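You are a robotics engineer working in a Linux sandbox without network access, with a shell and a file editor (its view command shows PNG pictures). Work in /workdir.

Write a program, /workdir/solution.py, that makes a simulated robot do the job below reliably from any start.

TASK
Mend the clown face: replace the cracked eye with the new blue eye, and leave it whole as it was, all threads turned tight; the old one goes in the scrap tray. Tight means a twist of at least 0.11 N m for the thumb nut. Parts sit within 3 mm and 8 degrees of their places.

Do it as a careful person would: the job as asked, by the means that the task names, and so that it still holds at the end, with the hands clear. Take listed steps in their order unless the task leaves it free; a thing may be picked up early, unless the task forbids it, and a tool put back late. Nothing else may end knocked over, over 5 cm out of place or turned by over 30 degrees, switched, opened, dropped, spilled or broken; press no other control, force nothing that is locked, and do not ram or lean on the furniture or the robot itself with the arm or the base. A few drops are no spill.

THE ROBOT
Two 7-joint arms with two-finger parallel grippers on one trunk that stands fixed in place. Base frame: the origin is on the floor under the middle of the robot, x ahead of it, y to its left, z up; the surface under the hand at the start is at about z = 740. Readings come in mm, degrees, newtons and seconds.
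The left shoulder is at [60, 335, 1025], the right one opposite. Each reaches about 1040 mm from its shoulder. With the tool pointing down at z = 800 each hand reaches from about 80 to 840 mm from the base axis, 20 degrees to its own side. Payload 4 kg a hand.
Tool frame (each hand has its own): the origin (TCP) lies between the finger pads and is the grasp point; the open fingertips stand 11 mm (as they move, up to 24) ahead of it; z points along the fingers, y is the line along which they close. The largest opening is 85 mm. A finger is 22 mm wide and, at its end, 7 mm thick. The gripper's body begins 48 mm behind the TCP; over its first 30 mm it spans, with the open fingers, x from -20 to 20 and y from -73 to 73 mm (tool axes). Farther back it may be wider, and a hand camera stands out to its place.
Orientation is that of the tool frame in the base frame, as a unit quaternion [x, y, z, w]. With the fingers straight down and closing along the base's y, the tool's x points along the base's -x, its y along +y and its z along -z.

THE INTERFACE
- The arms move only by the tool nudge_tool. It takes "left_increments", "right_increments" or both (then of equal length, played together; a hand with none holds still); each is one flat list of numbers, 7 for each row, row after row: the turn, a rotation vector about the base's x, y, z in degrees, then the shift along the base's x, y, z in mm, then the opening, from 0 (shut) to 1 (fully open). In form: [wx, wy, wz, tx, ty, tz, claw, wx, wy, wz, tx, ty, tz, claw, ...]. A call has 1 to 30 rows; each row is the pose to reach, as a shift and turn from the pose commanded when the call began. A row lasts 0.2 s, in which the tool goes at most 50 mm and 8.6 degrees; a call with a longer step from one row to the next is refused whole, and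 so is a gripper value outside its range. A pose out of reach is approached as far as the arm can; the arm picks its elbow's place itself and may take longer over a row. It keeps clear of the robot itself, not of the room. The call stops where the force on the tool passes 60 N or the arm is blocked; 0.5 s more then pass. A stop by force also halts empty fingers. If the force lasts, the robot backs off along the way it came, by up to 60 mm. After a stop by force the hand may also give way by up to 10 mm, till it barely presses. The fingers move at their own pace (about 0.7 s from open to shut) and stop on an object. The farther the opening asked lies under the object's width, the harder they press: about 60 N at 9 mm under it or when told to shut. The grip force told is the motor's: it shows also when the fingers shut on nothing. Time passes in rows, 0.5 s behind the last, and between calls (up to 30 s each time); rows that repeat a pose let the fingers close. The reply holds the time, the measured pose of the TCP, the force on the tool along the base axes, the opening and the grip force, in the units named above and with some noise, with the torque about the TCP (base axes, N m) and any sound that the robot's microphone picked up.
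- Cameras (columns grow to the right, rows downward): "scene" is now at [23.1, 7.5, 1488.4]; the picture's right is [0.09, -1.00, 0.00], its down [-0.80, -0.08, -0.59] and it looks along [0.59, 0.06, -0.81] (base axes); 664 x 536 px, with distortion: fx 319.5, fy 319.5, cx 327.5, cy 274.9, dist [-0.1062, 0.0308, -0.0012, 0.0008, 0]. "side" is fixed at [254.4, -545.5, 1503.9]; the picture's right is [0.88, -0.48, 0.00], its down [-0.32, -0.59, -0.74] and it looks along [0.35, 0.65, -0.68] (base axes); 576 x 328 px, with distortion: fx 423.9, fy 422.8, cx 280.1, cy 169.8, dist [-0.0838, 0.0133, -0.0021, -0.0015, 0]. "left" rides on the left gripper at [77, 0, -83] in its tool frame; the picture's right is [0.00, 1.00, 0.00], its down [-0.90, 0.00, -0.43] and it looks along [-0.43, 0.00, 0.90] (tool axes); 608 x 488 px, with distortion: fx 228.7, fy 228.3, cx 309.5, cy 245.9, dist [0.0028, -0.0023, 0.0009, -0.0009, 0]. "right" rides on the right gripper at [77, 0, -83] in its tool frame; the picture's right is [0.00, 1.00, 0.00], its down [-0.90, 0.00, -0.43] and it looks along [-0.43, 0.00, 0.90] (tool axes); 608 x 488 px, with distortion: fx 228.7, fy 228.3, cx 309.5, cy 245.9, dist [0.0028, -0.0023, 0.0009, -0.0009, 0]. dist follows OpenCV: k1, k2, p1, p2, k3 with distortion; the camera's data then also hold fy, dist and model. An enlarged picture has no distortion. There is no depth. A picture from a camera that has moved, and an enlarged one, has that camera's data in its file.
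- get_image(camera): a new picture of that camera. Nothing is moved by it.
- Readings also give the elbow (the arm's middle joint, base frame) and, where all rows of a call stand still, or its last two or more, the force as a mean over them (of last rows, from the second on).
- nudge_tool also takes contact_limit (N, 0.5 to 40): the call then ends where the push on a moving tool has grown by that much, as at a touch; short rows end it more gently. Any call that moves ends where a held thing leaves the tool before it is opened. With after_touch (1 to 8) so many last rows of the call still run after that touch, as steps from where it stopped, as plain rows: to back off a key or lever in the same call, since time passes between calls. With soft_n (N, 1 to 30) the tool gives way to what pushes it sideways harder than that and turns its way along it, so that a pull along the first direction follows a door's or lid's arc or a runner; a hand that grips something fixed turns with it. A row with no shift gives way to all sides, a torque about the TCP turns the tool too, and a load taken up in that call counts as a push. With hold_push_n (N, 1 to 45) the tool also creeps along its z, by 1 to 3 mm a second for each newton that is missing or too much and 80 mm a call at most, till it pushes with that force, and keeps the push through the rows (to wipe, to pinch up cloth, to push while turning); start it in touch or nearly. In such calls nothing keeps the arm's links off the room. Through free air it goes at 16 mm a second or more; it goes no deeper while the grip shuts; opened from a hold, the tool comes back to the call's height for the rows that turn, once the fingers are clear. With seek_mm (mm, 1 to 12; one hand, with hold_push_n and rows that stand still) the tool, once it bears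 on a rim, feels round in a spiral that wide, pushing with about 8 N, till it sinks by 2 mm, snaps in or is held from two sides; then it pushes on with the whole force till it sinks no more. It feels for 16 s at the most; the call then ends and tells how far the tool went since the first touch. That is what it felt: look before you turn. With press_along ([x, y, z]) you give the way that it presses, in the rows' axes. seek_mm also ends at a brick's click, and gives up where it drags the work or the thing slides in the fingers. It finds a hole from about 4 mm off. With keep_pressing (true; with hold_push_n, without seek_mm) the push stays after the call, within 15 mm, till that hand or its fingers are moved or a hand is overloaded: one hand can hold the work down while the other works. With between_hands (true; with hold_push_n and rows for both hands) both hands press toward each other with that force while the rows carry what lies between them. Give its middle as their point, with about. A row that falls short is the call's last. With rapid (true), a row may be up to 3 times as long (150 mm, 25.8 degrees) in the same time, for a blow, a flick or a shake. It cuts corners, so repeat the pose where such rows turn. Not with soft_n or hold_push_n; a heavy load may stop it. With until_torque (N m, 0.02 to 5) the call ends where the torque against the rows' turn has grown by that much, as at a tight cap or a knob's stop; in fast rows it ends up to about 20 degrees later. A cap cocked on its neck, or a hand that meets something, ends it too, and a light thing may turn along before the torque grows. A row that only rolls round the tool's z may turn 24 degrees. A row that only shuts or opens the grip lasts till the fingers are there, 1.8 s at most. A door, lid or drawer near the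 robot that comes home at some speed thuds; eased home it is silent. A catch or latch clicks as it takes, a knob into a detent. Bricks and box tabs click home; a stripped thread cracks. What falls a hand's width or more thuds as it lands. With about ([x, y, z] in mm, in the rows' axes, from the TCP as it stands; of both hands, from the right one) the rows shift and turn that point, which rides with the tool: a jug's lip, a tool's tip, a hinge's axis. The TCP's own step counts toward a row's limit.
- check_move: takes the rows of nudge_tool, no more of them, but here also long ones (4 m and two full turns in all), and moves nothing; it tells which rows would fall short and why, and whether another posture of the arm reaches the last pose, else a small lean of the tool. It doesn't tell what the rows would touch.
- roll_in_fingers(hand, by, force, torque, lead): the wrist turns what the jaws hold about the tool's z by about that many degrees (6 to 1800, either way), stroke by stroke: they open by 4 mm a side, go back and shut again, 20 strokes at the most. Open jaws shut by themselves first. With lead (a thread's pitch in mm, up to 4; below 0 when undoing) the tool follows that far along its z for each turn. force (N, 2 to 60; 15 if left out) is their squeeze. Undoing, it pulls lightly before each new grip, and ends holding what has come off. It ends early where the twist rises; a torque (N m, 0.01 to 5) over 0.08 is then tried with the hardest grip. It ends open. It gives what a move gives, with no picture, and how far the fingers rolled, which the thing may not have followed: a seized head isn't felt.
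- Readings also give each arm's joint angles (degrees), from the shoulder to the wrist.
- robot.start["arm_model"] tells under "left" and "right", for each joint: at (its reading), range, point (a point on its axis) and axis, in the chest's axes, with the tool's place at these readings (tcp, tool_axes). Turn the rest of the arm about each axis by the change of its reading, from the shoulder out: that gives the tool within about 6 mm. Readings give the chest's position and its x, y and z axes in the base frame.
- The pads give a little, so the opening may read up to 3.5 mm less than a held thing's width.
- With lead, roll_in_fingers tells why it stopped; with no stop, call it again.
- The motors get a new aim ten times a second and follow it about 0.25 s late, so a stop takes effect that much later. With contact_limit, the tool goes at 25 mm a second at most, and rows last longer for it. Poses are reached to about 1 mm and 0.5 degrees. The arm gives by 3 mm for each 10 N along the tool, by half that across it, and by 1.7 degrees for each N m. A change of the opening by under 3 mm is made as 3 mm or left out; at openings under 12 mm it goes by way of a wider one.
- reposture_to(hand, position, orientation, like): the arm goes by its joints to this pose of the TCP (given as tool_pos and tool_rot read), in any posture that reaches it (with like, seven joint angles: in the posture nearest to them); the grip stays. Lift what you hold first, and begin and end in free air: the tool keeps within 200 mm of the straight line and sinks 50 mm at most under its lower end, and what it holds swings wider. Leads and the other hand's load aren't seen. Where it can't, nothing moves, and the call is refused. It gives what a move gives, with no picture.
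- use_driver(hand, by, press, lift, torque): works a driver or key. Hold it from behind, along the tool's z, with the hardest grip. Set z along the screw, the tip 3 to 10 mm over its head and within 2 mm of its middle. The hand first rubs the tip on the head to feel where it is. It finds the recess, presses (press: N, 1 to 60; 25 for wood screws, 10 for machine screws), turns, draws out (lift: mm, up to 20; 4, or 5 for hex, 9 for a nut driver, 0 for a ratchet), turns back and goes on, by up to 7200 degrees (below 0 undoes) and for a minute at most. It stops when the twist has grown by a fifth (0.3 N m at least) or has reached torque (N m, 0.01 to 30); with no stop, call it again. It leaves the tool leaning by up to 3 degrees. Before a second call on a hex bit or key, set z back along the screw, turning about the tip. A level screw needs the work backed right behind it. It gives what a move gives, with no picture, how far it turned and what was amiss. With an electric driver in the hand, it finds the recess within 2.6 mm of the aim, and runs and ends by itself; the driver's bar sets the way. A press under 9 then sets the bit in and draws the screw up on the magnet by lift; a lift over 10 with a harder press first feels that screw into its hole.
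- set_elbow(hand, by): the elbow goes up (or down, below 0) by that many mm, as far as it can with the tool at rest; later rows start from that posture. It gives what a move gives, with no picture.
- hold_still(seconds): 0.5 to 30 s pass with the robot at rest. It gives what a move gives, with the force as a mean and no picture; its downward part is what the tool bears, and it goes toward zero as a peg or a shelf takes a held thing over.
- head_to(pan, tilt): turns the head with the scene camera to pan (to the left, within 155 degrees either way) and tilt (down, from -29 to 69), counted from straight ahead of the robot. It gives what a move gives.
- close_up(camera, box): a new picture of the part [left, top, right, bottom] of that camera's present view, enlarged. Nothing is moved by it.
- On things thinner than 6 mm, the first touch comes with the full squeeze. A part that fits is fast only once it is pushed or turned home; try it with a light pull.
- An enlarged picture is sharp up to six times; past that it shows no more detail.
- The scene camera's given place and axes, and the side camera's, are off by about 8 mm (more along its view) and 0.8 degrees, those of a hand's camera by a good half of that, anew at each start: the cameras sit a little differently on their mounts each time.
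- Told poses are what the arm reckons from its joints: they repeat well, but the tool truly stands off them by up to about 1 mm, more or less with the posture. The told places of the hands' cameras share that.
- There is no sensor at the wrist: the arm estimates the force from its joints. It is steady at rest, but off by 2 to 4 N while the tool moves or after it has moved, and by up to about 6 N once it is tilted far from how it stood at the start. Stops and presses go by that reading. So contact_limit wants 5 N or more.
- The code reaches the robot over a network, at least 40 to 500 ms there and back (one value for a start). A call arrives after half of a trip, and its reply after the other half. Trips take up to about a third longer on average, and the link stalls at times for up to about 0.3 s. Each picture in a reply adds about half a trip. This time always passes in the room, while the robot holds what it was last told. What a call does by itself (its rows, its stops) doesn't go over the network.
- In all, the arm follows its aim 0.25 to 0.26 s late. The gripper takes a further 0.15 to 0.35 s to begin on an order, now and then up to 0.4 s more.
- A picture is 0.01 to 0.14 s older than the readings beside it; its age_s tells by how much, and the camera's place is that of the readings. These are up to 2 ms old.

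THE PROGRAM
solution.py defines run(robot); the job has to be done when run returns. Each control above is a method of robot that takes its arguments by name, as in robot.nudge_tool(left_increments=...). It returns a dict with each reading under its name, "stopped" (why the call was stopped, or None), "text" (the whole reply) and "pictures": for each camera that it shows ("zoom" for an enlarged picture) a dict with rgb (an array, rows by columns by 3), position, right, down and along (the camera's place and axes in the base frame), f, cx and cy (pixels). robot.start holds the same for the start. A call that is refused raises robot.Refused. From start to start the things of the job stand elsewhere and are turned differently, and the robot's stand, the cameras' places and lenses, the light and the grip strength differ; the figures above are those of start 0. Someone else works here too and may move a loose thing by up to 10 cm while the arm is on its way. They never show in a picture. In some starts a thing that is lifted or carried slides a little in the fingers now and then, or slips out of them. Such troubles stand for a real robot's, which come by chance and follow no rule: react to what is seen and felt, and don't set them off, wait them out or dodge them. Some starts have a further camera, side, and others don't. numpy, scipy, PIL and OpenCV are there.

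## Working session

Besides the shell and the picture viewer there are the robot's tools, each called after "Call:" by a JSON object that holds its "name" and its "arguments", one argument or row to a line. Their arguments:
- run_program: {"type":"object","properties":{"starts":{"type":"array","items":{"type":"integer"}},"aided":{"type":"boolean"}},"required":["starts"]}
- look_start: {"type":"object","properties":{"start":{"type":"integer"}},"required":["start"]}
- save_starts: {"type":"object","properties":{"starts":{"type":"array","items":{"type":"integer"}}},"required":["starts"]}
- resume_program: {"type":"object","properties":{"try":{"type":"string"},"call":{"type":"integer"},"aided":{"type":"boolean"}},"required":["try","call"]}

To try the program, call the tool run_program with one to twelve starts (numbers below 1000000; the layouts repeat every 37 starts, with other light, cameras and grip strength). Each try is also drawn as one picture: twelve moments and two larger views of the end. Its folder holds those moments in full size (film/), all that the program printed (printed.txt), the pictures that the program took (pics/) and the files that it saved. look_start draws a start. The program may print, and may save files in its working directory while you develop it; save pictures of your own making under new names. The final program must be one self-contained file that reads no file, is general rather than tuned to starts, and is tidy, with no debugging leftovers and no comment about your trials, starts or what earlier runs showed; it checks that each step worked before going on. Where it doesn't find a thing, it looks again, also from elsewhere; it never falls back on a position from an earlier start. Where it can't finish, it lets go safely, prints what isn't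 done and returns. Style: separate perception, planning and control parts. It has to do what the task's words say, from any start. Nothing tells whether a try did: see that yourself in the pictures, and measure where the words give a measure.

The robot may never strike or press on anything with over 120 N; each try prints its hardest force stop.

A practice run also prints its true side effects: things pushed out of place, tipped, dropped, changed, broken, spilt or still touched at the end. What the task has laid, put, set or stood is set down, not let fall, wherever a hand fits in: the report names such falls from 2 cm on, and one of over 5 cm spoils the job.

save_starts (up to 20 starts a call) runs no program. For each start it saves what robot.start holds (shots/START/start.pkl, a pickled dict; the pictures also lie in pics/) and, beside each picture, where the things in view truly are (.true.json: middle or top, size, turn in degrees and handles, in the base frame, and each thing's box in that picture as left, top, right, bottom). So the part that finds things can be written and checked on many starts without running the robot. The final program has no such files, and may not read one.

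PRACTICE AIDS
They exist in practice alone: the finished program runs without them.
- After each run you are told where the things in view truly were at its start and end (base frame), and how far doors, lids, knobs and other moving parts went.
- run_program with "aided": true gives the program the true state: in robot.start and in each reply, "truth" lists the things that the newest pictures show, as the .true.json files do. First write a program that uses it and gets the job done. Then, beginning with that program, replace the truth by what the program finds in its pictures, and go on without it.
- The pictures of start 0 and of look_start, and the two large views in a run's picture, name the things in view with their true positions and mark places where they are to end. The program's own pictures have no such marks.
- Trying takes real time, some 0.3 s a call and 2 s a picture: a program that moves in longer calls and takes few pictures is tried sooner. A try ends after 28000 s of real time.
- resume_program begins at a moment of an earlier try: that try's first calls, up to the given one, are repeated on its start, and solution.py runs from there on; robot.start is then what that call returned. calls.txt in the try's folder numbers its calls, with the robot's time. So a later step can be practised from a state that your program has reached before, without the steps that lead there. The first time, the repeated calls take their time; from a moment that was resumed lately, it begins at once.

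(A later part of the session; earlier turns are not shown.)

```bash
cd /workdir && cat src/f_arm.py
```

```text
# ======================================================================================
# Control: the arm and its camera
# ======================================================================================

SHUT = 0.0
EMPTY = 5.0


class Setback(Exception):
    """Something did not go as planned; the step may be tried again."""


class Lost(Setback):
    """A part has been searched for in vain, so that further tries are of no use."""


class Arm:
    """One arm. Its rows count from the pose last commanded, so that pose is kept as `aim`."""

    def __init__(self, robot, side):
        self.robot, self.side, self.reply = robot, side, robot.start
        self.span = Span(self.reply, side)
        self.aim, self.grip = self.tool, min(self.opening, WIDE_OPEN)

    def reading(self, name):
        return self.reply[f'{self.side}_{name}']

    @property
    def tool(self):
        axes = Rotation.from_quat(self.reading('tool_rot')).as_matrix()
        return pose(self.reading('tool_pos'), axes)

    @property
    def opening(self):
        return self.reading('opening')

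    def increments(self, rows):
        flat = [(*turn_vector(tool @ inverse(self.aim)), *(tool - self.aim)[:3, 3], grip / WIDE_OPEN)
                for tool, grip in rows]
        return {f'{self.side}_increments': np.ravel(flat).tolist()}

    def can_follow(self, tools):
        """Asks the robot whether the arm can go through some poses one after the other."""
        path = [tool for first, last in zip([self.aim, *tools], tools)
                for tool in self.span.between(first, last, 300.0, 60.0)]
        rows = self.increments([(tool, self.grip) for tool in path[:30]])
        try:
            return 'fall short' not in self.robot.check_move(**rows)['text']
        except self.robot.Refused:
            return True

    def play(self, rows, **options):
        """Runs rows of (pose, opening), and tells whether they were stopped on the way."""
        try:
            self.reply = self.robot.nudge_tool(**self.increments(rows), **options)
        except self.robot.Refused as refusal:
            raise Setback(f'a move was refused ({refusal})') from refusal
        (last, self.grip), text = rows[-1], self.reply['text']
        way = (last - self.aim)[:3, 3]
        if 'now the measured one' in text or 'out of reach' in text:
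            self.aim = self.tool
        elif self.reply['stopped'] and way @ way > 1:
            self.aim = shifted(self.aim, way * (way @ (self.tool - self.aim)[:3, 3]) / (way @ way))
        else:
            self.aim = last
        if 'left the tool' in text:
            raise Setback('the part slipped out of the fingers')
        return bool(self.reply['stopped'])

    def move(self, target, grip=None, step=30.0, rest=0, **options):
        """Goes straight to a pose, and tells whether it was stopped on the way."""
        tools = self.span.between(self.aim, target, step) + [target] * rest
        rows = [(tool, self.grip if grip is None else grip) for tool in tools]
        size = 30 if difference(self.aim, target)[1] < 150 else 20
        return any(self.play(rows[at:at + size], **options) for at in range(0, len(rows), size))

    def glide(self, target, grip=None, rest=1):
        """A move through free air, which also keeps the aim true to where the tool is."""
        for _ in range(2):
            if self.move(target, grip, rest=rest):
                raise Setback('the arm was stopped in free air')
            distance, angle = difference(self.tool, target)
            if distance < 2.5 and angle < 2:
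                spin = turn(0.2 * turn_vector(self.tool @ inverse(target)))
                self.aim = shifted(pose(target[:3, 3], spin @ target[:3, :3]),
                                   0.2 * (self.tool - target)[:3, 3])
                return
            self.aim = self.tool
        raise Setback('the arm does not reach that far')

    def set_grip(self, grip):
        self.play([(self.aim, grip)] * 2)

    def feel_toward(self, target, force, step):
        """Goes toward a pose until something holds the tool up; tells how far short it ends.

        The force reading wavers in a move, so a stop only counts if a second try gets no farther.
        """
        way, short = unit((target - self.aim)[:3, 3]), np.inf
        while True:
            stopped = self.move(target, step=step, contact_limit=force)
            before, short = short, float(way @ (target - self.tool)[:3, 3])
            if not stopped or short > before - 1.0:
                return short


class Sight:
    """Enlarged pictures, which have no distortion, from an arm's camera or else from the head's."""

    def __init__(self, robot, arm=None):
        self.robot, self.arm, self.camera = robot, arm, Camera()
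        self.name = arm.side if arm else 'scene'
        picture = robot.get_image(camera=self.name)['pictures'][self.name]
        self.camera.wood = wood_colour(picture['rgb'])
        self.size = np.array(picture['rgb'].shape[1::-1])
        self.focal, self.centre = picture['f'], np.array([picture['cx'], picture['cy']])
        self.offsets = []

    def snap(self, middle, share):
        """A view of a share of the picture's width and height round a pixel."""
        half = self.size * np.clip(share, 0.12, 1) / 2
        middle = np.clip(middle, half, self.size - half)
        box = [int(round(edge)) for edge in (*(middle - half), *(middle + half))]
        picture = self.robot.close_up(camera=self.name, box=box)['pictures']['zoom']
        if not self.arm:
            return View(picture, self.camera)
        # A hand camera's told place is up to date, but stands off the arm's own readings.
        tool = told_pose(picture) @ inverse(CAMERA_IN_TOOL)
        self.offsets.append((tool - self.arm.tool)[:3, 3])
        place = tool[:3, 3] - np.median(self.offsets, axis=0)
        return View(picture, self.camera, place, self.arm.opening)

    def wide(self):
        return self.snap(self.size / 2, 1.0)

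    def zoom(self, point, radius):
        """A view from the hand of a ball round a point."""
        local = carry(inverse(self.arm.tool @ CAMERA_IN_TOOL @ self.camera.mount), point)
        scale = self.focal / max(local[2], 30.0)
        return self.snap(self.centre + scale * local[:2], 2 * scale * radius / self.size[1])


class Hand:
    """An arm with its camera on the bench: it looks, picks up and puts down."""

    def __init__(self, arm, sight, bench):
        self.arm, self.sight, self.bench, self.span = arm, sight, bench, arm.span
        self.hold = None
        self.last_seen = {}

    # Getting about and looking.

    def points(self, grip):
        """The hand, with its fingers anywhere from now to that opening, and its load."""
        hold = self.hold
        more = carry(hold.place, hold.part.points) if hold else hand_points(round(grip))
        return np.vstack([hand_points(round(self.arm.opening)), more])

    def travel(self, tool, grip=None):
        """Goes to a pose, clear of everything. Empty fingers take their new opening up in the air."""
        arm = self.arm
        grip = arm.grip if grip is None or self.hold else grip
        route = plan_route(Relief(self.bench), self.span, arm.aim, tool, self.points(grip))
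        if route is None:
            raise Setback('there is no clear way')
        if difference(arm.aim, route[0])[0] > 1 and len(route) > 1:
            arm.glide(route[0], rest=0)
        if len(route) > 1 and difference(route[1], tool)[0] > 1:
            arm.glide(route[1], grip, rest=0)
        arm.glide(tool, grip, rest=2)

    def go_and_face(self, target, distance, yaw=0.0, lean=0.0):
        """Points the open fingers at a target; the yaw counts toward the arm's own side."""
        tool = plan_viewpoint(Relief(self.bench), self.span, self.points(WIDE_OPEN), target, distance,
                              yaw * self.span.sign, lean)
        if tool is None:
            raise Setback('there is no room to look')
        self.travel(tool, WIDE_OPEN)

    def with_load(self, view):
        if self.hold:
            place = view.tool @ self.hold.place
            view.blinds += [carry(place, solid) for solid in self.hold.part.solids]
        return view

    def view_of(self, part, place, border=10.0):
        return self.sight.zoom(carry(place, part.centre), part.radius + border)

    def forget(self, part):
        if part in self.bench.places:
            self.last_seen[part] = carry(self.bench.places.pop(part), part.centre)

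    def confirm(self, part, reach=4.0):
        """Looks at a part where it should be and corrects its place; tells how far that was off."""
        bench = self.bench
        place = bench.places[part]
        view = self.with_load(self.view_of(part, place))
        found = refine(part, place, [view], bench.solids(part), reach)
        if found.score < part.sure:
            self.forget(part)
            raise Setback(f'the {part.name} is not where it should be')
        bench.places[part] = found.place
        return difference(found.place, place)[0]

    def examine(self, part, lead):
        """Looks closely from two sides at what may be a part, and notes its place if it is."""
        bench, views = self.bench, []
        for yaw in (0, 55):
            self.go_and_face(lead, 85 + part.radius, yaw)
            views.append(self.with_load(self.sight.zoom(lead, part.radius + 40)))
        points = [point for point in middles(part, views, bench.table, bench.lookalikes(part))
                  if -8 < point[2] - bench.table < 125]
        for point in sorted(points, key=lambda point: np.linalg.norm(point - lead))[:2]:
            found = recognise(part, point, views, bench.table, bench.solids(part))
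            if found.score > part.sure:
                bench.places[part] = found.place
                return True
        return False

    def leads(self, part, tried):
        """Patches on the table that may be a part, in a wide view from where the hand is."""
        bench = self.bench
        view = self.with_load(self.sight.wide())
        return [patch.place for patch in patches(view, part, bench.table, bench.lookalikes(part))
                if bench.clutter[bench.cells(patch.place)] < 2 * part.radius + 15
                and np.linalg.norm(patch.place - bench.head[:3, 3]) < 350
                and all(np.linalg.norm(patch.place - other) > 15 for other in tried)]

    def follow_leads(self, part, near, tried):
        """Examines the few leads in view that are nearest to a point; tells if one was the part."""
        for _ in range(3):
            leads = self.leads(part, tried)
            if not leads:
                break
            tried.append(min(leads, key=lambda lead: np.linalg.norm(lead - near)))
            if self.examine(part, tried[-1]):
                return True
        return False

    def search(self, part):
        """Looks for a part: first round where it was last seen, then from all round the head."""
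        head = self.bench.head[:3, 3]
        near = self.last_seen.get(part, head)
        outlooks = [near, *(head + (x, y, 0) for x, y in ((0, 0), (-130, 0), (0, 140), (0, -140)))]
        for yaw in (0, 80, -25, 40):
            tried = []
            for target in outlooks:
                with suppress(Setback):
                    self.go_and_face([*target[:2], self.bench.table], 200, yaw)
                    if self.follow_leads(part, near, tried):
                        return
        raise Lost(f'the {part.name} is nowhere to be seen')

    # Picking up.

    def first_in_reach(self, plans, source=None):
        """The first plan that the robot, too, takes to be within the arm's reach."""
        for plan in plans[:1] + plans[1::12]:
            places = [plan.goal] if source is None else [source, plan.goal]
            if self.arm.can_follow([shifted(place @ plan.grasp, UP * height)
                                    for place in places for height in (HOVER, 0, HOVER)]):
                return plan
        return None

    def choose_grasp(self, part, destination):
        """A grasp for the way to a destination, or else for a stop on the table to change grip."""
        relief = Relief(self.bench, part)
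        for stop in (destination, Parking()):
            plans = plan_carry(relief, self.span, part, stop.goals(relief, self.span, part))
            plan = self.first_in_reach(plans, self.bench.places[part])
            if plan:
                return plan.grasp, stop
        return None, None

    def fish_out(self, part):
        """Moves a part that offers no proper grip into the open, held whichever way it comes."""
        snatch = plan_snatch(Relief(self.bench, part), self.span, part)
        if snatch is None:
            self.forget(part)
            raise Setback(f'the hand cannot get at the {part.name}')
        self.take(part, *snatch)
        self.shed()
        self.forget(part)

    def take(self, part, grasp, breadth=None):
        """Looks, comes down round a part, looks again, grips it and lifts it.

        With a breadth, the part may turn in the closing fingers, and any hold will do.
        """
        arm, bench = self.arm, self.bench
        least, most = (EMPTY, breadth + 2.5) if breadth else (part.width - 2.5, part.width + 2.5)
        self.travel(backed(bench.places[part] @ grasp, HOVER), (breadth or part.width) + FINGER_PLAY)
        if self.confirm(part) > 0.7:
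            arm.glide(backed(bench.places[part] @ grasp, HOVER), rest=0)
        if arm.feel_toward(bench.places[part] @ grasp, 8, 8.0) > 2.5:
            self.forget(part)
            raise Setback(f'the fingers met something on their way to the {part.name}')
        if self.confirm(part, 3.0) > 2.5:
            raise Setback(f'the {part.name} has moved')
        arm.set_grip(SHUT)
        if not least < arm.opening < most:
            self.forget(part)
            raise Setback(f'the fingers did not get hold of the {part.name}')
        place = bench.places[part]
        hold = take_hold(part, place, self.view_of(part, place), bench.solids(part))
        self.lift(hold)

    def lift(self, hold):
        """Draws a gripped part out of its seat, gently at first. Only the plate may need a pull."""
        arm, part = self.arm, hold.part
        start = arm.aim
        if not Parking().has(self.bench, part):
            arm.move(shifted(start, UP * 3), rest=2)
            clear = shifted(start, UP * (part.depth + 2))
            stuck = (arm.move(clear, step=4.0) if part is PLATE
                     else arm.feel_toward(clear, 10, 4.0) > 2.5)
            if stuck:
                arm.move(start, step=4.0)
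                raise Setback(f'the {part.name} does not come off')
        self.hold = hold
        self.forget(part)

    # Putting down.

    def check_load(self):
        """Looks at the part in the fingers; tells whether it lies as it did before."""
        before, arm = self.hold, self.arm
        if abs(arm.opening - before.part.width) > 6:
            raise Setback(f'the {before.part.name} is no longer in the fingers')
        after = check_hold(before, self.view_of(before.part, arm.tool @ before.place))
        self.hold = after or before
        return after is before

    def choose_goal(self, destination):
        part, relief = self.hold.part, Relief(self.bench)
        # Now that the part is held, the fingertips may as well brush what it is put on.
        grasp = backed(inverse(self.hold.place), 2.0)
        plans = plan_put(relief, self.span, part, grasp[None], np.zeros(1),
                         destination.goals(relief, self.span, part))
        plan = self.first_in_reach(plans)
        if plan is None:
            raise Setback(f'the {part.name} cannot be put down as it is held')
        return plan.goal

    def put(self, destination):
        """Carries the held part over a destination, lowers it until it bears and lets go."""
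        arm, part = self.arm, self.hold.part
        goal = self.choose_goal(destination)
        clearance = UP * (destination.depth(part) + 10)
        self.travel(shifted(goal @ inverse(self.hold.place), clearance))
        if not self.check_load():
            goal = self.choose_goal(destination)
            self.travel(shifted(goal @ inverse(self.hold.place), clearance))
        tool = goal @ inverse(self.hold.place)
        height = self.lower(tool)
        if isinstance(destination, Seat) and height > destination.tolerance:
            arm.play([(arm.aim, SHUT)] * 2, hold_push_n=6, seek_mm=3, press_along=[0, 0, -1])
            arm.aim = arm.tool
            height = self.lower(pose([*arm.aim[:2, 3], tool[2, 3]], arm.aim[:3, :3]))
        if not -6 < height < destination.tolerance:
            arm.move(shifted(arm.aim, clearance + UP * max(0, -height)), step=4.0)
            raise Setback(f'the {part.name} does not go down into its place')
        self.let_go(pose([*(arm.tool @ self.hold.place)[:2, 3], goal[2, 3]], goal[:3, :3]))
        self.confirm(part)

    def lower(self, tool):
        """Lowers the load until it bears; tells how far above the given pose the tool then is."""
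        return self.arm.feel_toward(shifted(tool, -8 * UP), 5, 2.5) - 8

    def let_go(self, place):
        part, self.hold = self.hold.part, None
        self.bench.places[part] = place
        self.arm.set_grip(min(self.arm.opening + FINGER_PLAY, WIDE_OPEN))
        self.arm.glide(backed(self.arm.aim, HOVER), rest=2)

    def shed(self):
        """Lowers the load onto an open spot just as it hangs, and lets go."""
        arm, bench, part = self.arm, self.bench, self.hold.part
        for spot, _ in Relief(bench).open_spots(part.radius, 1):
            load = carry(arm.aim @ self.hold.place, part.points)
            shift = [*(spot - load.mean(0)[:2]), bench.table + 15 - load[:, 2].min()]
            self.travel(shifted(arm.aim, shift))
        self.lower(shifted(arm.aim, -UP * (arm.aim[2, 3] - bench.table - PINCH_AHEAD)))
        self.let_go(arm.tool @ self.hold.place)

    def recover(self):
        """After a setback: lays down what is still held, and leaves the fingers open and clear.

        A part that has caused trouble is forgotten, so that it is examined afresh.
        """
        arm, part = self.arm, self.hold and self.hold.part
        for lay_down in (lambda: self.put(Parking()), self.shed):
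            if self.hold and arm.opening > EMPTY:
                with suppress(Setback):
                    lay_down()
        if self.hold and arm.opening <= EMPTY:
            self.last_seen[part], self.hold = carry(arm.tool, (0, 0, PINCH_AHEAD)), None
        self.forget(part)
        with suppress(Setback):
            if not self.hold:
                arm.set_grip(max(arm.grip, 27))
            arm.glide(raised(arm.aim, self.bench.table + 130))
```

```bash
cd /workdir && cat src/g_job.py; cat dev/hook.py; cat dev/sm.py
```

```text
# ======================================================================================
# Control: the steps of the job
# ======================================================================================

REST_PLACES = {'left': (380, 400, 1080), 'right': (380, -400, 1080)}
TRIES = 12


def find_head(robot, arms):
    """Finds the clown's face with the head camera and makes sure of it with the nearer hand."""
    for pan, tilt in ((0, 50), (0, 38), (30, 50), (-30, 50), (0, 62)):
        robot.head_to(pan=pan, tilt=tilt)
        scene = Sight(robot)
        view = scene.snap(scene.centre - (0, 0.03 * scene.size[1]), 0.5)
        scene.camera.wood = wood_colour(view.rgb)
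        for nose in noses(view)[:2]:
            arm = arms['left' if nose.place[1] > 0 else 'right']
            with suppress(Setback):
                return approach_face(robot, arm, nose.place)
            arm.glide(tool_pose(REST_PLACES[arm.side]))
    raise Setback('the clown face is nowhere to be seen')


def approach_face(robot, arm, nose):
    """Looks at a supposed nose from two high places; gives a hand with a first idea of the bench."""
    stands = [tool_pose(nose + (-100, 0, 170)), tool_pose(nose + (-60, 70 * arm.span.sign, 170))]
    if not all(np.isfinite(arm.span.effort(stand)) for stand in stands):
        raise Setback('the face is out of reach')
    arm.glide(stands[0], WIDE_OPEN, rest=2)
    sight = Sight(robot, arm)
    wide_views, close_views = [sight.wide()], [sight.zoom(nose, 75)]
    sight.camera.mount = mount_by_fingers(wide_views[0]).mount
    arm.glide(stands[1], rest=2)
    wide_views.append(sight.wide())
    close_views.append(sight.zoom(nose, 75))
    fits = [recognise_face(point, close_views)
            for point in middles(PLATE, close_views, nose[2] - PLATE.middle[2])
            if np.linalg.norm(point - nose) < 60]
    if not fits or best_of(fits).score < 0.5:
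        raise Setback('that is not the face')
    bench = Bench(best_of(fits).place)
    bench.chart(wide_views)
    hand = Hand(arm, sight, bench)
    calibrate(hand, wide_views, close_views)
    return hand, wide_views


def calibrate(hand, wide_views, views):
    """Views the face from many sides, which tells both its place and the camera's on the hand."""
    sight, head = hand.sight, hand.bench.head
    nose = carry(head, PLATE.middle)
    for distance, yaw, lean in ((120, 0, 0), (60, 0, 18), (60, -30, 5), (55, 0, 0), (55, 35, 0),
                                (55, 75, 0), (110, 75, 0)):
        hand.go_and_face(nose, distance, yaw, lean)
        views.append(sight.zoom(nose - 8 * UP, 45))
        if distance > 100:
            wide_views.append(sight.wide())
    finger_view = sight.zoom(carry(hand.arm.tool, (0, 0, -3)), 50)
    for reach in (5.0, 1.5):
        head, score, sight.camera.mount = mount_by_face(head, views, finger_view, reach)
    if score < 0.7:
        raise Setback('the views of the face do not agree')
    hand.bench = Bench(head)
    hand.bench.chart(wide_views)


class ThumbScrew:
    """Turns the thumb nut on its stud in short strokes that keep the fingers clear of the eyes."""

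    SWING = 38.0
    OFF_CENTRE = 5.0
    OPEN, LIGHT, FIRM = 24.0, 12.0, 8.0
    RISE_PER_STROKE = 0.19
    TWIST, LAST_TWIST = 0.16, 0.25

    def __init__(self, hand, seat):
        self.hand, self.arm, self.seat = hand, hand.arm, seat
        self.height = 0.0

    def tool(self, angle, push=0.0):
        place = self.seat[:3, 3] + UP * (max(self.height + 25.2, 26.3) - push)
        return tool_pose(place, bearing(self.seat[:, 0]) + angle) @ pose((self.OFF_CENTRE, 0, 0))

    def straddle(self, way):
        """Brings the open fingers down round the nut, to where a stroke begins."""
        tool = self.tool(-way * self.SWING)
        self.hand.travel(backed(tool, HOVER), self.OPEN)
        self.measure()
        if self.arm.feel_toward(tool, 8, 8.0) > 2.5:
            raise Setback('the fingers do not get down round the thumb nut')

    def measure(self):
        """Looks how high the nut stands over its seat."""
        bench, guess = self.hand.bench, shifted(self.seat, UP * self.height)
        view = self.hand.view_of(NUT, guess)
        found = fit(NUT.shape, guess, [view], (0.15, 0.15, 4, 0, 0, 0), others=bench.solids(NUT))
        if found.score < 0.5:
            self.hand.forget(NUT)
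            raise Setback('the thumb nut is not on its stud')
        self.height = found.place[2, 3] - self.seat[2, 3]
        bench.places[NUT] = shifted(self.seat, UP * self.height)

    def strokes(self, way, grip):
        """Three strokes, anticlockwise for way 1, and a look at what they did."""
        angles, rows = way * np.linspace(-self.SWING, self.SWING, 5), []
        push = 0.2 if way < 0 else -0.05
        self.arm.move(self.tool(angles[0]), self.OPEN)
        for _ in range(3):
            rows += [(self.tool(angle, push * index), grip) for index, angle in enumerate(angles)]
            self.height = np.clip(self.height + way * self.RISE_PER_STROKE, 0, THREAD_LENGTH + 1)
            rows += [(self.tool(angle), self.OPEN) for angle in angles[::-1]]
        self.arm.play(rows)
        self.measure()

    def undo(self):
        """Turns the nut until it has risen off its thread, and a little more."""
        self.straddle(1)
        spare = 0
        for _ in range(20):
            self.strokes(1, self.FIRM if self.height < 1 else self.LIGHT)
            spare += self.height > THREAD_LENGTH - 0.9
            if spare == 3:
                return
        raise Setback('the thumb nut does not come loose')

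    def run_down(self):
        """Turns the nut down until it is all but seated."""
        self.straddle(-1)
        start = self.height
        for batch in range(18):
            if self.height < 0.6:
                return
            if batch == 5 and self.height > start - 1.2:
                break
            self.strokes(-1, self.LIGHT)
        raise Setback('the thumb nut does not take its thread')

    def firm_stroke(self, twist, swing):
        """A slow stroke with a firm grip that ends at a twist; tells whether it met that at once."""
        arm = self.arm
        arm.move(self.tool(self.SWING), self.OPEN)
        arm.set_grip(self.FIRM)
        start = arm.tool
        rows = [(self.tool(self.SWING - angle), self.FIRM) for angle in np.arange(4, swing + 1, 4)]
        at_once = arm.play(rows, until_torque=twist) and difference(arm.tool, start)[1] < 20
        arm.set_grip(self.OPEN)
        return at_once

    def tighten(self):
        """Turns on until three strokes in a row meet the twist at once, then nips the nut up.

        One such stop alone proves little, since the torque reading wavers.
        """
        stops = 0
        for _ in range(24):
            stops = stops + 1 if self.firm_stroke(self.TWIST, 2 * self.SWING) else 0
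            if stops == 3:
                self.firm_stroke(self.LAST_TWIST, 20)
                self.measure()
                if self.height < 1.2:
                    return
                break
        raise Setback('the thumb nut does not get tight')


class Repair:
    """The steps of the job, each of which is tried again after a setback."""

    def __init__(self, hand, wide_views):
        self.hand, self.bench, self.wide_views = hand, hand.bench, wide_views
        self.seats = {PLATE: self.bench.head}

    def steps(self):
        return [('finding the scrap tray and the new eye', self.find_supplies),
                ('taking off the face plate', lambda: self.bring(PLATE, Parking())),
                ('telling the cracked eye from the good one', self.look_inside),
                ('taking off the thumb nut', self.remove_nut),
                ('taking off the eye clamp', lambda: self.bring(CLAMP, Parking())),
                ('putting the cracked eye into the scrap tray', self.scrap_old_eye),
                ('putting in the new eye', self.fit_eyes),
                ('putting the eye clamp back', lambda: self.bring(CLAMP, Seat(self.seats[CLAMP]))),
                ('turning the thumb nut tight', self.fit_nut),
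                ('snapping the face plate on', self.fit_plate),
                ('making sure that the cracked eye is in the tray', self.check_scrap)]

    def attempt(self, step):
        for tries_left in reversed(range(TRIES)):
            try:
                return step()
            except Setback as setback:
                self.hand.recover()
                if not tries_left or isinstance(setback, Lost):
                    raise

    def locate(self, part):
        """Finds a part whose place is not known; one that fell may well be back in its seat."""
        hand = self.hand
        if part not in self.bench.places and part in self.seats:
            middle = carry(self.seats[part], part.centre)
            if np.linalg.norm((hand.last_seen[part] - middle)[:2]) < 40:
                with suppress(Setback):
                    hand.go_and_face(middle, 75)
                    self.bench.places[part] = self.seats[part]
                    hand.confirm(part)
        if part not in self.bench.places:
            hand.search(part)

    def look_at(self, part):
        """Makes sure of a part's place, and searches for it if it has gone."""
        if part in self.bench.places:
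            self.hand.go_and_face(carry(self.bench.places[part], part.centre), 70 + part.radius)
            with suppress(Setback):
                self.hand.confirm(part)
        self.locate(part)

    def bring(self, part, destination):
        """Takes a part to a destination unless it is there, with a change of grip if need be."""
        for _ in range(6):
            self.locate(part)
            if destination.has(self.bench, part):
                return
            grasp, stop = self.hand.choose_grasp(part, destination)
            if stop is None:
                self.hand.fish_out(part)
                continue
            self.hand.take(part, grasp)
            if isinstance(stop, Scrap):
                self.look_at(TRAY)
            self.hand.put(stop)
        if not destination.has(self.bench, part):
            raise Setback(f'the {part.name} does not stay in its place')

    def find_supplies(self):
        for part in (TRAY, NEW_EYE):
            self.locate(part)
        self.bench.chart(self.wide_views)

    def look_inside(self):
        """Notes where each part sits in the open head, and which of the eyes is the cracked one."""
        hand, bench, views = self.hand, self.bench, []
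        middle = carry(bench.head, (-3, 0, 15))
        for yaw in (60, 0):
            hand.go_and_face(middle, 75, yaw)
            views.append(hand.sight.zoom(middle, 48))
        sockets = sorted((bench.head @ socket for socket in SOCKETS.values()),
                         key=lambda place: sum(blueness(view, place) for view in views))
        seats = {OLD_EYE: sockets[0], GOOD_EYE: sockets[1],
                 NUT: bench.head @ NUT_SEAT, CLAMP: bench.head @ CLAMP_SEAT}
        bench.places.update(seats)
        for part, seat in seats.items():
            found = refine(part, seat, views, bench.solids(part), 2.0)
            if found.score < 0.5:
                raise Setback(f'the {part.name} is not to be seen in the head')
            bench.places[part] = self.seats[part] = found.place
        self.seats[NEW_EYE] = self.seats[OLD_EYE]
        self.screw = ThumbScrew(hand, self.seats[NUT])
        self.seats[NUT] = shifted(self.seats[NUT], UP * LOOSE_NUT_HEIGHT)

    def remove_nut(self):
        self.locate(NUT)
        if np.linalg.norm((self.bench.places[NUT] - self.seats[NUT])[:2, 3]) < 2:
            self.screw.undo()
        self.bring(NUT, Parking())

    def scrap_old_eye(self):
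        self.locate(TRAY)
        self.bring(OLD_EYE, Scrap())

    def fit_eyes(self):
        self.bring(NEW_EYE, Seat(self.seats[NEW_EYE]))
        with suppress(Setback):
            self.hand.confirm(GOOD_EYE)
        self.bring(GOOD_EYE, Seat(self.seats[GOOD_EYE]))

    def fit_nut(self):
        """Sets the nut on its stud and turns it tight; one that does not catch is set on anew."""
        screw = self.screw
        if NUT not in self.bench.places or screw.height > THREAD_LENGTH - 1:
            self.bring(NUT, Parking())
            self.bring(NUT, Seat(self.seats[NUT]))
            screw.height = LOOSE_NUT_HEIGHT
        screw.run_down()
        screw.tighten()

    def fit_plate(self):
        """Sets the face plate on and presses its nose with the shut fingertips until it snaps."""
        hand, arm, seat = self.hand, self.hand.arm, self.seats[PLATE]
        self.bring(PLATE, Seat(shifted(seat, UP * 1.4)))
        top = carry(seat, PLATE.middle + UP * 11)
        touch = plan_viewpoint(Relief(self.bench), hand.span, hand_points(0), top, tip_reach(0) + 15)
        hand.travel(touch, SHUT)
        arm.feel_toward(shifted(touch, -20 * UP), 6, 2.5)
        for _ in range(14):
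            arm.move(shifted(arm.aim, -3 * UP), rest=1)
            snapped = 'snap' in arm.reply['text']
            if snapped or arm.reading('ft_force')[2] > 48:
                break
        arm.glide(backed(touch, 35))
        if not snapped:
            self.bring(PLATE, Parking())
            raise Setback('the face plate does not snap on')
        self.bench.places[PLATE] = seat

    def check_scrap(self):
        self.look_at(TRAY)
        with suppress(Setback):
            self.hand.confirm(OLD_EYE)
        self.scrap_old_eye()


def run(robot):
    arms = {side: Arm(robot, side) for side in REST_PLACES}
    try:
        for side, arm in arms.items():
            arm.glide(tool_pose(REST_PLACES[side]))
        repair = Repair(*find_head(robot, arms))
    except Setback as setback:
        print(f'Nothing is done: {setback}.')
        return
    steps = repair.steps()
    try:
        while steps:
            repair.attempt(steps[0][1])
            steps.pop(0)
        print('The clown face is mended, and the cracked eye is in the scrap tray.')
    except Setback as setback:
        print(f'Gave up: {setback}. Not done: {"; ".join(name for name, _ in steps)}.')
    with suppress(Setback):
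        repair.hand.travel(tool_pose(REST_PLACES[repair.hand.arm.side]))


# ---------------------------------------------------------------- dev only
import pickle, traceback, functools, time as _time
np.set_printoptions(precision=2, suppress=True, linewidth=200)
_OUT = open('out.txt', 'w', buffering=1); _LOG = []; _S = dict(t=0, truth=[], depth=0, n=0, hand=None)
_NAMES = {'new eye': 'blue eye', 'good eye': 'blue eye'}
def say(*a): print('[%4.0f c%d]' % (_S['t'], _S['n']) + ' ' * _S['depth'], *a, file=_OUT)
def _short(a):
    if isinstance(a, Part): return a.name
    if isinstance(a, np.ndarray) and a.shape == (4, 4): return 'P%s%s' % (a[:3, 3].round(1), np.round(Span.angles(_S['span'], a)) if a[2, 2] < 0 and 'span' in _S else ' h%.1f t%.1f' % (bearing(a[:, 0]), tilt_of(a)))
    if isinstance(a, Fit): return 'Fit(%.2f %s)' % (a.score, _short(a.place))
    if isinstance(a, Hold): return 'Hold(%.2f pinch%s swing%.1f)' % (a.score, carry(a.place, a.part.pinch), np.degrees(np.arctan2(a.place[0, 2], -a.place[2, 2])))
    if isinstance(a, Plan): return 'Plan(%.2f %s)' % (a.cost, _short(a.goal @ a.grasp))
    if isinstance(a, float): return '%.2f' % a
    if isinstance(a, (bool, int, str, np.ndarray, type(None))): return str(a)
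    if isinstance(a, (Seat, Parking, Scrap)): return type(a).__name__
    if isinstance(a, (tuple, list)) and len(a) < 5: return '(' + ' '.join(filter(None, map(_short, a))) + ')'
    return ''
def _truth(part, place):
    c = carry(place, part.centre)
    ts = sorted((t for t in _S['truth'] if t['name'] == _NAMES.get(part.name, part.name) and 'centre' in t), key=lambda t: np.linalg.norm(t['centre'] - c))
    return 'err%s yaw%s tilt%s' % ((c - ts[0]['centre']).round(1), ts[0].get('yaw'), ts[0].get('tilt')) if ts else ''
def _wrap(owner, name, enter=True):
    f = owner[name] if isinstance(owner, dict) else getattr(owner, name)
    @functools.wraps(f)
    def g(*a, **k):
        args = ' '.join(filter(None, map(_short, a))) if enter else ' '.join(x.name for x in a if isinstance(x, Part))
        if enter: say(name, args)
        _S['depth'] += 1
        try: r = f(*a, **k)
        except Setback as e:
            if not hasattr(e, 'told'): e.told = 1; say('!! SETBACK', e)
            raise
        finally: _S['depth'] -= 1
        extra = ''
        if isinstance(r, Fit) and isinstance(a[0], Part): extra = _truth(a[0], r.place)
        if isinstance(r, Hold): extra = _truth(r.part, _LOG[-1]['tool'] @ r.place) + (' same' if r is a[0] else '')
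        if name == 'measure': extra = 'h=%.2f ' % a[0].height + _truth(NUT, shifted(a[0].seat, UP * a[0].height))
        if name.startswith('mount'): extra = str(r.mount[:3, 3]) + str(turn_vector(r.mount))
        if r is not None or extra or not enter: say('=', name, '' if enter else args, _short(r), extra)
        return r
    if isinstance(owner, dict): owner[name] = g
    else: setattr(owner, name, g)
for _n in ('refine', 'take_hold', 'check_hold', 'recognise_face', 'mount_by_fingers', 'mount_by_face', 'blueness'): _wrap(globals(), _n, False)
_refine = refine
def _quiet_recognise(f):
    def g(*a, **k):
        globals()['refine'] = _refine.__wrapped__
        try: return f(*a, **k)
        finally: globals()['refine'] = _refine
    return g
recognise = _quiet_recognise(recognise); _wrap(globals(), 'recognise', False)
for _n in ('search', 'examine', 'take', 'put', 'recover', 'fish_out', 'shed'): _wrap(Hand, _n)
for _n in ('first_in_reach', 'lower'): _wrap(Hand, _n, False)
for _n in ('undo', 'run_down', 'tighten'): _wrap(ThumbScrew, _n)
_wrap(ThumbScrew, 'measure', False); _wrap(Arm, 'feel_toward', False)
for _n in ('bring', 'look_inside', 'fit_plate', 'check_scrap', 'look_at', 'fit_nut'): _wrap(Repair, _n)
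_wrap(globals(), 'approach_face')
_snap = Sight.snap
def _snap2(self, *a):
    v = _snap(self, *a)
    _LOG.append(dict(t=_S['t'], n=_S['n'], jpg=cv2.imencode('.jpg', v.rgb.astype(np.uint8), [cv2.IMWRITE_JPEG_QUALITY, 97, cv2.IMWRITE_JPEG_SAMPLING_FACTOR, cv2.IMWRITE_JPEG_SAMPLING_FACTOR_444])[1], pic={k: x for k, x in _S['pic'].items() if k != 'rgb'}, tool=v.tool, o=v.opening, mount=v.camera.mount, wood=v.camera.wood, truth=_S['truth'],
                     places={p.name: q for p, q in _S['hand'].bench.places.items()} if _S['hand'] else {}, head=_S['hand'].bench.head if _S['hand'] else None, hold=(_S['hand'].hold.part.name, *_S['hand'].hold[1:]) if _S['hand'] and _S['hand'].hold else None))
    return v
Sight.snap = _snap2
_hi = Hand.__init__
def _hi2(self, *a): _hi(self, *a); _S['hand'] = self; _S['span'] = self.span
Hand.__init__ = _hi2
class _Spy:
    def __init__(s, r): s._r = r; s.start = r.start; s.Refused = r.Refused
    def __getattr__(s, n):
        def call(**k):
            try: r = getattr(s._r, n)(**k)
            except s.Refused as e: say('!! REFUSED', n, e); raise
            _S['n'] += 1; _S['t'] = r.get('time', _S['t'])
            if 'zoom' in r.get('pictures', {}): _S['truth'] = r.get('truth') or []; _S['pic'] = r['pictures']['zoom']
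            side = 'left' if 'left_increments' in k else 'right'
            notes = [l for l in r['text'].split('\n') if l.startswith(('stopped', 'heard')) or 'reach' in l and 'every row' not in l or 'short' in l or 'first touch' in l]
            if notes or 'until_torque' in k or n == 'nudge_tool' and abs(r[side + '_ft_force'][2]) > 14:
                say('  >', n, ' | '.join(l.split(';')[0][:150] for l in notes).replace('the force on the tool changed by as much as was asked', 'touch'), *((r[side + '_tool_pos'], 'F', r[side + '_ft_force'], 'Tz', r[side + '_ft_torque'][2], 'o', r[side + '_opening'], 'g', r[side + '_grip_force'], 'yaw %.1f' % (bearing(Rotation.from_quat(r[side + '_tool_rot']).as_matrix()[:, 1]) - 90)) if n == 'nudge_tool' else ()))
            return r
        return call
_run = run
def run(robot):
    try: _run(_Spy(robot))
    except Exception: say(traceback.format_exc()); print(traceback.format_exc()[-600:])
    finally: say('end'); pickle.dump(_LOG, open('views.pkl', 'wb'))
import sys,re,glob,numpy as np
# summary of dev runs: sm.py 022 [-v]
runs=sorted(sum((glob.glob(f'/workdir/runs/{a}*') for a in sys.argv[1:] if a[0]!='-'),[]),key=lambda r:(r.split('/')[-1][:3],int(r.split('start')[-1])))
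sc={}
for r in runs:
    L=open(r+'/out.txt').read().split('\n'); ev=[]; cur=''; low=[]; tw=[]; snap=''; cal=''
    for l in L:
        m=re.search(r'\] +(take|put) (.*)',l); t=l[1:l.find(']')].replace(' ','',3)
        if m and m[1]=='take': cur=m[2].split(' P[')[0]
        if m and m[1]=='put': dest=m[2]
        m=re.search(r'= (refine|recognise|take_hold) (.*?) (Fit|Hold)\(([\d.]+)',l)
        if m:
            sc.setdefault((m[1],m[2]),[]).append(float(m[4]))
            if float(m[4])<(.45 if 'tray' in m[2] else .62): ev.append(f'{t} low {m[1]} {m[2]} {m[4]}')
        if 'mount_by_face' in l: cal=re.search(r'Fit\(([\d.]+)',l)[1]
        if 'check_hold' in l and not l.endswith('same'): ev.append(f'{t} slid {cur} '+l.split('check_hold')[1].strip()[:110])
        m=re.search(r'= lower +([-\d.]+)',l)
        if m: low.append(cur.split()[-1][0]+dest[:2]+'%.1f'%float(m[1]))
        if '!!' in l or 'first touch' in l or 'out of reach' in l or 'fall short' in l or 'passed its limit' in l or 'Traceback' in l or 'Error' in l or 'INJECT' in l or re.search('heard: (?!pop|snap)',l): ev.append(re.sub(' +',' ',l)[:170])
        if 'torque grew' in l: tw.append('%.0f/%s'%(38-float(l.split('yaw')[-1]),l.split('Tz')[1].split()[0]))
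        if 'heard: snap' in l: snap=re.search(r'F \[.*?, .*?, (.*?)\]',l)[1]+'N g'+l.split(' g ')[1].split()[0]
    print('##',r.split('/')[-1],L[-2][:12],open(r+'/printed.txt').read()[:60].strip()[:40],'cal',cal,'snap',snap,'|',*low,'|',*tw[-5:])
    for e in ev[:(99 if '-v' in sys.argv else 9)]: print('     ',e)
if '-s' in sys.argv:
    for k,v in sorted(sc.items()): print(k,len(v),np.percentile(v,[0,5,25,50]).round(2))
```

```bash
cd /workdir && f(){ cut -c1-190 runs/$1/out.txt | grep -v "touch \[" | grep -v feel_toward | grep -v measure | awk -v a=$2 -v b=$3 '{t=substr($0,2,4)+0; if(t>=a&&t<=b)print}'; }; echo ---6; f 025_start6 340 420 | head -50; echo ---17; f 025_start17 315 560 | head -120; cat /tmp/v.py
```

```text
---6
[ 340 c194]   = refine eye clamp Fit(0.99 P[447.   12.8 739.9] h174.9 t0.0) err[0.6 0.3 0.4] yaw-95.0 tilt180
[ 342 c196]   = take_hold eye clamp Hold(0.97 pinch[-0.02 -0.01 16.25] swing-0.3) err[ 0.4  0.5 -0.6] yaw-95.0 tilt180
[ 342 c196]  put Seat
[ 342 c197]   = first_in_reach  Plan(0.34 P[636.4  35.1 820.7][0. 0. 0.]) 
[ 346 c199]   INJECT drop ('drop', 'eye clamp', 'Seat', 0.27) [498.9  19.8 838.5]
[ 349 c201]   !! SETBACK the part slipped out of the fingers (injected)
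[ 349 c201] recover 
[ 352 c203] bring eye clamp Seat
[ 352 c203]  search eye clamp
[ 357 c205]   examine eye clamp [466.91 -63.34 747.91]
[ 362 c209]    = recognise eye clamp Fit(0.98 P[465.4 -86.7 739.9] h82.4 t0.0) err[0.7 0.5 0.4] yaw-8.0 tilt0
[ 362 c209]   = examine  True 
[ 362 c209]  = first_in_reach  None 
[ 362 c209]  = first_in_reach  None 
[ 362 c209]  fish_out eye clamp
[ 362 c209]   !! SETBACK the hand cannot get at the eye clamp
[ 362 c209] recover 
[ 368 c211] bring eye clamp Seat
[ 368 c211]  search eye clamp
[ 370 c213]   examine eye clamp [466.56 -64.26 747.91]
[ 375 c217]    = recognise eye clamp Fit(0.97 P[465.5 -86.6 739.9] h82.4 t0.0) err[0.8 0.6 0.4] yaw-8.0 tilt0
[ 375 c217]   = examine  True 
[ 375 c217]  = first_in_reach  None 
[ 375 c217]  = first_in_reach  None 
[ 375 c217]  fish_out eye clamp
[ 375 c217]   !! SETBACK the hand cannot get at the eye clamp
[ 375 c217] recover 
[ 382 c219] bring eye clamp Seat
[ 382 c219]  search eye clamp
[ 384 c221]   examine eye clamp [466.74 -64.06 747.91]
[ 389 c225]    = recognise eye clamp Fit(0.98 P[465.5 -86.8 739.9] h82.4 t0.0) err[0.8 0.4 0.4] yaw-8.0 tilt0
[ 389 c225]   = examine  True 
[ 389 c225]  = first_in_reach  None 
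[ 389 c225]  = first_in_reach  None 
[ 389 c225]  fish_out eye clamp
[ 389 c225]   !! SETBACK the hand cannot get at the eye clamp
[ 389 c225] recover 
[ 395 c227] bring eye clamp Seat
[ 395 c227]  search eye clamp
[ 398 c229]   examine eye clamp [466.28 -64.31 747.91]
[ 403 c233]    = recognise eye clamp Fit(0.92 P[465.5 -86.6 739.9] h82.5 t0.0) err[0.8 0.6 0.4] yaw-8.0 tilt0
[ 403 c233]   = examine  True 
[ 403 c233]  = first_in_reach  None 
[ 403 c233]  = first_in_reach  None 
[ 403 c233]  fish_out eye clamp
[ 403 c233]   !! SETBACK the hand cannot get at the eye clamp
[ 403 c233] recover 
[ 409 c235] bring eye clamp Seat
[ 409 c235]  search eye clamp
[ 412 c237]   examine eye clamp [466.43 -64.54 747.91]
---17
[ 315 c175]   = take_hold new eye Hold(0.88 pinch[-0.15  0.04 15.52] swing-0.0) err[-0.1  0.4 -0.5] yaw88.0 tilt0
[ 315 c175]  put Seat
[ 315 c176]   = first_in_reach  Plan(0.58 P[663.8 -32.5 828. ][-50.   0.   0.]) 
[ 319 c178]   INJECT drop ('drop', 'new eye', 'Seat', 0.7) [642.   11.6 869.1]
[ 322 c180]   !! SETBACK the part slipped out of the fingers (injected)
[ 322 c180] recover 
[ 324 c182] bring new eye Seat
[ 324 c182]  search new eye
[ 326 c184]   examine new eye [662.98 -16.45 757.51]
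[ 331 c188]   = examine  False 
[ 331 c189]   examine new eye [728.86 214.22 757.51]
[ 335 c191]    !! SETBACK there is no room to look
[ 340 c195]   examine new eye [688.1  -13.25 757.51]
[ 345 c199]   = examine  False 
[ 345 c200]   examine new eye [755.04 215.67 757.51]
[ 349 c202]    !! SETBACK there is no room to look
[ 352 c204]   examine new eye [671.04 -40.26 757.51]
[ 357 c208]   = examine  False 
[ 360 c211]   examine new eye [658.47  21.69 757.51]
[ 366 c215]   = examine  False 
[ 372 c222]   examine new eye [673.4  -25.23 757.51]
[ 378 c226]   = examine  False 
[ 381 c229]   examine new eye [645.63   7.34 757.51]
[ 387 c233]   = examine  False 
[ 391 c236]   examine new eye [662.2  -10.14 757.51]
[ 396 c240]   = examine  False 
[ 396 c241]   examine new eye [728.3  216.58 757.51]
[ 400 c243]    !! SETBACK there is no room to look
[ 403 c245]   examine new eye [498.89  58.04 757.51]
[ 408 c249]   = examine  False 
[ 408 c250]   examine new eye [692.32 -41.38 757.51]
[ 414 c254]    = recognise new eye Fit(0.87 P[636.8   1.  803.4][-49.  87.  29.]) err[ 0.3 -0.5 -0.4] yaw32.0 tilt95
[ 414 c254]   = examine  True 
[ 414 c254]  = first_in_reach  None 
[ 414 c254]  = first_in_reach  None 
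[ 414 c254]  fish_out new eye
[ 414 c254]   take new eye P[-17.1   9.7  14.9] h-118.3 t87.1 36.16
[ 426 c256]    = refine new eye Fit(0.77 P[636.3   1.6 803.4][-50.  87.  29.]) err[-0.3 -0.  -0.4] yaw32.0 tilt95
[ 430 c259]    = refine new eye Fit(0.88 P[636.3   1.4 803.4][-50.  87.  29.]) err[-0.4 -0.3 -0.4] yaw32.0 tilt95
[ 432 c261]    = take_hold new eye Hold(0.90 pinch[-0.99 -6.95 19.66] swing-103.9) err[-0.8  0.4 -0.4] yaw32.0 tilt95
[ 434 c263]   shed 
[ 438 c266]      > nudge_tool right hand out of reach, approached as far as the arm can: row 4 (row 4: joint 4 at its end (1 is at the shoulder) [647.4, 108.4, 785.0] F [-1.8, -1.0, -2.3] Tz
[ 439 c267]      > nudge_tool right hand out of reach, approached as far as the arm can: row 2 (row 2: joint 4 at its end (1 is at the shoulder) [647.8, 107.9, 785.9] F [-2.6, -0.1, -0.6] Tz
[ 439 c267]    !! SETBACK the arm does not reach that far
[ 439 c267] recover 
[ 439 c267]  put Parking
[ 439 c268]   = first_in_reach  Plan(15.96 P[ 499.7 -142.   771.3][18. 13.  5.]) 
[ 445 c271]   !! SETBACK the new eye is no longer in the fingers
[ 445 c271]  shed 
[ 454 c276]   = lower  14.39 
[ 459 c280] bring new eye Seat
[ 459 c280]  search new eye
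[ 460 c282]   examine new eye [651.52 115.27 757.51]
[ 464 c286]    = recognise new eye Fit(0.92 P[646.9 128.5 751.9][-59.  85.   0.]) err[-0.3  0.  -0.6] yaw7.0 tilt95
[ 464 c286]   = examine  True 
[ 464 c287]     > check_move right hand would fall short: row 6, 7, 8, 9 (row 6: joint 7 at its end (1 is at the shoulder)
[ 464 c287]  = first_in_reach  None 
[ 464 c288]  = first_in_reach  Plan(19.02 P[ 506.9 -145.4  769.8][-60.  -0.   0.]) 
[ 464 c288]  take new eye P[-19.6  -3.5  22.3] h10.0 t85.0
[ 470 c291]   = refine new eye Fit(0.96 P[647.  128.6 751.9][-59.  85.   0.]) err[-0.3  0.2 -0.6] yaw7.0 tilt95
[ 473 c293]   = refine new eye Fit(0.95 P[646.9 128.5 751.9][-59.  85.   0.]) err[-0.3 -0.  -0.6] yaw7.0 tilt95
[ 475 c295]   = take_hold new eye Hold(0.96 pinch[ 0.26  0.03 19.82] swing-95.0) err[-0.2  0.1 -0.6] yaw7.0 tilt95
[ 475 c295]  put Parking
[ 475 c296]   = first_in_reach  Plan(15.11 P[ 506.8 -145.3  771.7][-60.  -0.   0.]) 
[ 480 c300]   = check_hold  Hold(0.96 pinch[ 0.26  0.03 19.82] swing-95.0) err[-0.5  0.7 -0.4] yaw17.0 tilt95 same
[ 484 c302]   = lower  0.63 
[ 486 c305]   = refine new eye Fit(0.92 P[ 491.8 -126.4  751.9][-57.  85. -10.]) err[-0.3  0.2 -0.6] yaw-5.0 tilt95
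[ 486 c306]  = first_in_reach  Plan(10.33 P[648.7 -38.2 820.8][20. 50.  0.]) 
[ 486 c306]  take new eye P[-16.   -2.8  34. ][10. 50.  0.]
[ 491 c310]   = refine new eye Fit(0.94 P[ 491.7 -126.7  751.9][-57.  85. -10.]) err[-0.4 -0.1 -0.6] yaw-5.0 tilt95
[ 494 c312]   = refine new eye Fit(0.97 P[ 491.5 -126.4  751.9][-57.  85. -10.]) err[-0.6  0.3 -0.6] yaw-5.0 tilt95
[ 496 c314]   = take_hold new eye Hold(0.95 pinch[-2.13  0.16 19.23] swing-50.1) err[-1.1  0.3 -0.6] yaw-4.0 tilt95
[ 496 c314]  put Seat
[ 496 c315]   = first_in_reach  Plan(4.67 P[647.5 -38.9 822.5][20. 50.  0.]) 
[ 504 c319]   = check_hold  Hold(0.95 pinch[-2.13  0.16 19.23] swing-50.1) err[ 0.1  0.3 -0.8] yaw-167.0 tilt0 same
[ 508 c321]   = lower  -0.01 
[ 510 c324]   = refine new eye Fit(0.95 P[664.5 -32.2 786.8] h10.4 t0.0) err[ 0.5 -0.2 -0.2] yaw-167.0 tilt0
[ 510 c325] = refine good eye Fit(0.93 P[664.2   3.8 786.8] h0.3 t0.0) err[ 0.2 -0.2 -0.2] yaw-96.0 tilt0
[ 510 c325] bring good eye Seat
[ 510 c325] bring eye clamp Seat
[ 510 c325]  = first_in_reach  None 
[ 510 c325]  = first_in_reach  None 
[ 510 c325]  fish_out eye clamp
[ 510 c325]   !! SETBACK the hand cannot get at the eye clamp
[ 510 c325] recover 
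[ 513 c327] bring eye clamp Seat
[ 513 c327]  search eye clamp
[ 517 c329]   examine eye clamp [494.2   62.32 747.51]
[ 522 c333]    = recognise eye clamp Fit(0.90 P[504.7  41.2 739.5] h109.9 t0.0) err[-0.2 -0.4  0. ] yaw-160.0 tilt180
[ 522 c333]   = examine  True 
[ 522 c333]  = first_in_reach  None 
[ 522 c333]  = first_in_reach  None 
[ 522 c333]  fish_out eye clamp
[ 522 c333]   !! SETBACK the hand cannot get at the eye clamp
[ 522 c333] recover 
[ 528 c335] bring eye clamp Seat
[ 528 c335]  search eye clamp
[ 530 c337]   examine eye clamp [494.63  62.41 747.51]
[ 535 c341]    = recognise eye clamp Fit(0.93 P[504.6  41.2 739.5] h109.9 t0.0) err[-0.3 -0.4  0. ] yaw-160.0 tilt180
[ 535 c341]   = examine  True 
[ 535 c341]  = first_in_reach  None 
[ 535 c341]  = first_in_reach  None 
[ 535 c341]  fish_out eye clamp
[ 535 c341]   !! SETBACK the hand cannot get at the eye clamp
[ 535 c341] recover 
[ 540 c343] bring eye clamp Seat
[ 540 c343]  search eye clamp
[ 543 c345]   examine eye clamp [494.46  62.27 747.51]
[ 548 c349]    = recognise eye clamp Fit(0.96 P[504.8  41.2 739.5] h109.9 t0.0) err[-0.1 -0.4  0. ] yaw-160.0 tilt180
[ 548 c349]   = examine  True 
[ 548 c349]  = first_in_reach  None 
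[ 548 c349]  = first_in_reach  None 
[ 548 c349]  fish_out eye clamp
[ 548 c349]   !! SETBACK the hand cannot get at the eye clamp
[ 548 c349] recover 
[ 553 c351] bring eye clamp Seat
[ 553 c351]  search eye clamp
[ 556 c353]   examine eye clamp [494.33  62.25 747.51]
[ 560 c357]    = recognise eye clamp Fit(0.94 P[504.9  41.2 739.5] h109.9 t0.0) err[-0.  -0.4  0. ] yaw-160.0 tilt180
[ 560 c357]   = examine  True 
import sys
exec(open('/workdir/dev/lib.py').read())
# v.py run:call ...
ims=[]
for a in sys.argv[1:]:
    n,cs=a.split(':'); V=Views(n.replace('_','_start'))
    for c in cs.split(','):
        v=V.at(int(c)); im=draw(v,None,None); im=cv2.resize(im,(400,320),interpolation=cv2.INTER_AREA)
        cv2.putText(im,f'{n} c{v.e["n"]}',(4,16),0,.5,(255,255,0),1); ims.append(im)
while len(ims)%4: ims.append(ims[0]*0)
cv2.imwrite('/tmp/m.png',np.vstack([np.hstack(ims[i:i+4]) for i in range(0,len(ims),4)])[...,::-1])
```

```bash
cd /workdir && python3 - <<'E'
from PIL import Image
import glob
ims=[]
for s in (0,1,6,8,9,12,15,17):
    fs=sorted(glob.glob(f'runs/025_start{s}/film/*'))
    if s==0: print(fs)
E
ls runs/025_start0 | head -20; grep -h "SETBACK the part slipped out of the fingers$" runs/0*/out.txt | wc -l
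```

```text
['runs/025_start0/film/00_0s.png', 'runs/025_start0/film/01_18s.png', 'runs/025_start0/film/02_57s.png', 'runs/025_start0/film/03_80s.png', 'runs/025_start0/film/04_150s.png', 'runs/025_start0/film/05_200s.png', 'runs/025_start0/film/06_280s.png', 'runs/025_start0/film/07_348s.png', 'runs/025_start0/film/08_495s.png', 'runs/025_start0/film/09_634s.png', 'runs/025_start0/film/10_869s.png', 'runs/025_start0/film/11_929s.png']
calls.txt
film
film.png
out.txt
pics
printed.txt
solution.py
views.pkl
12
```

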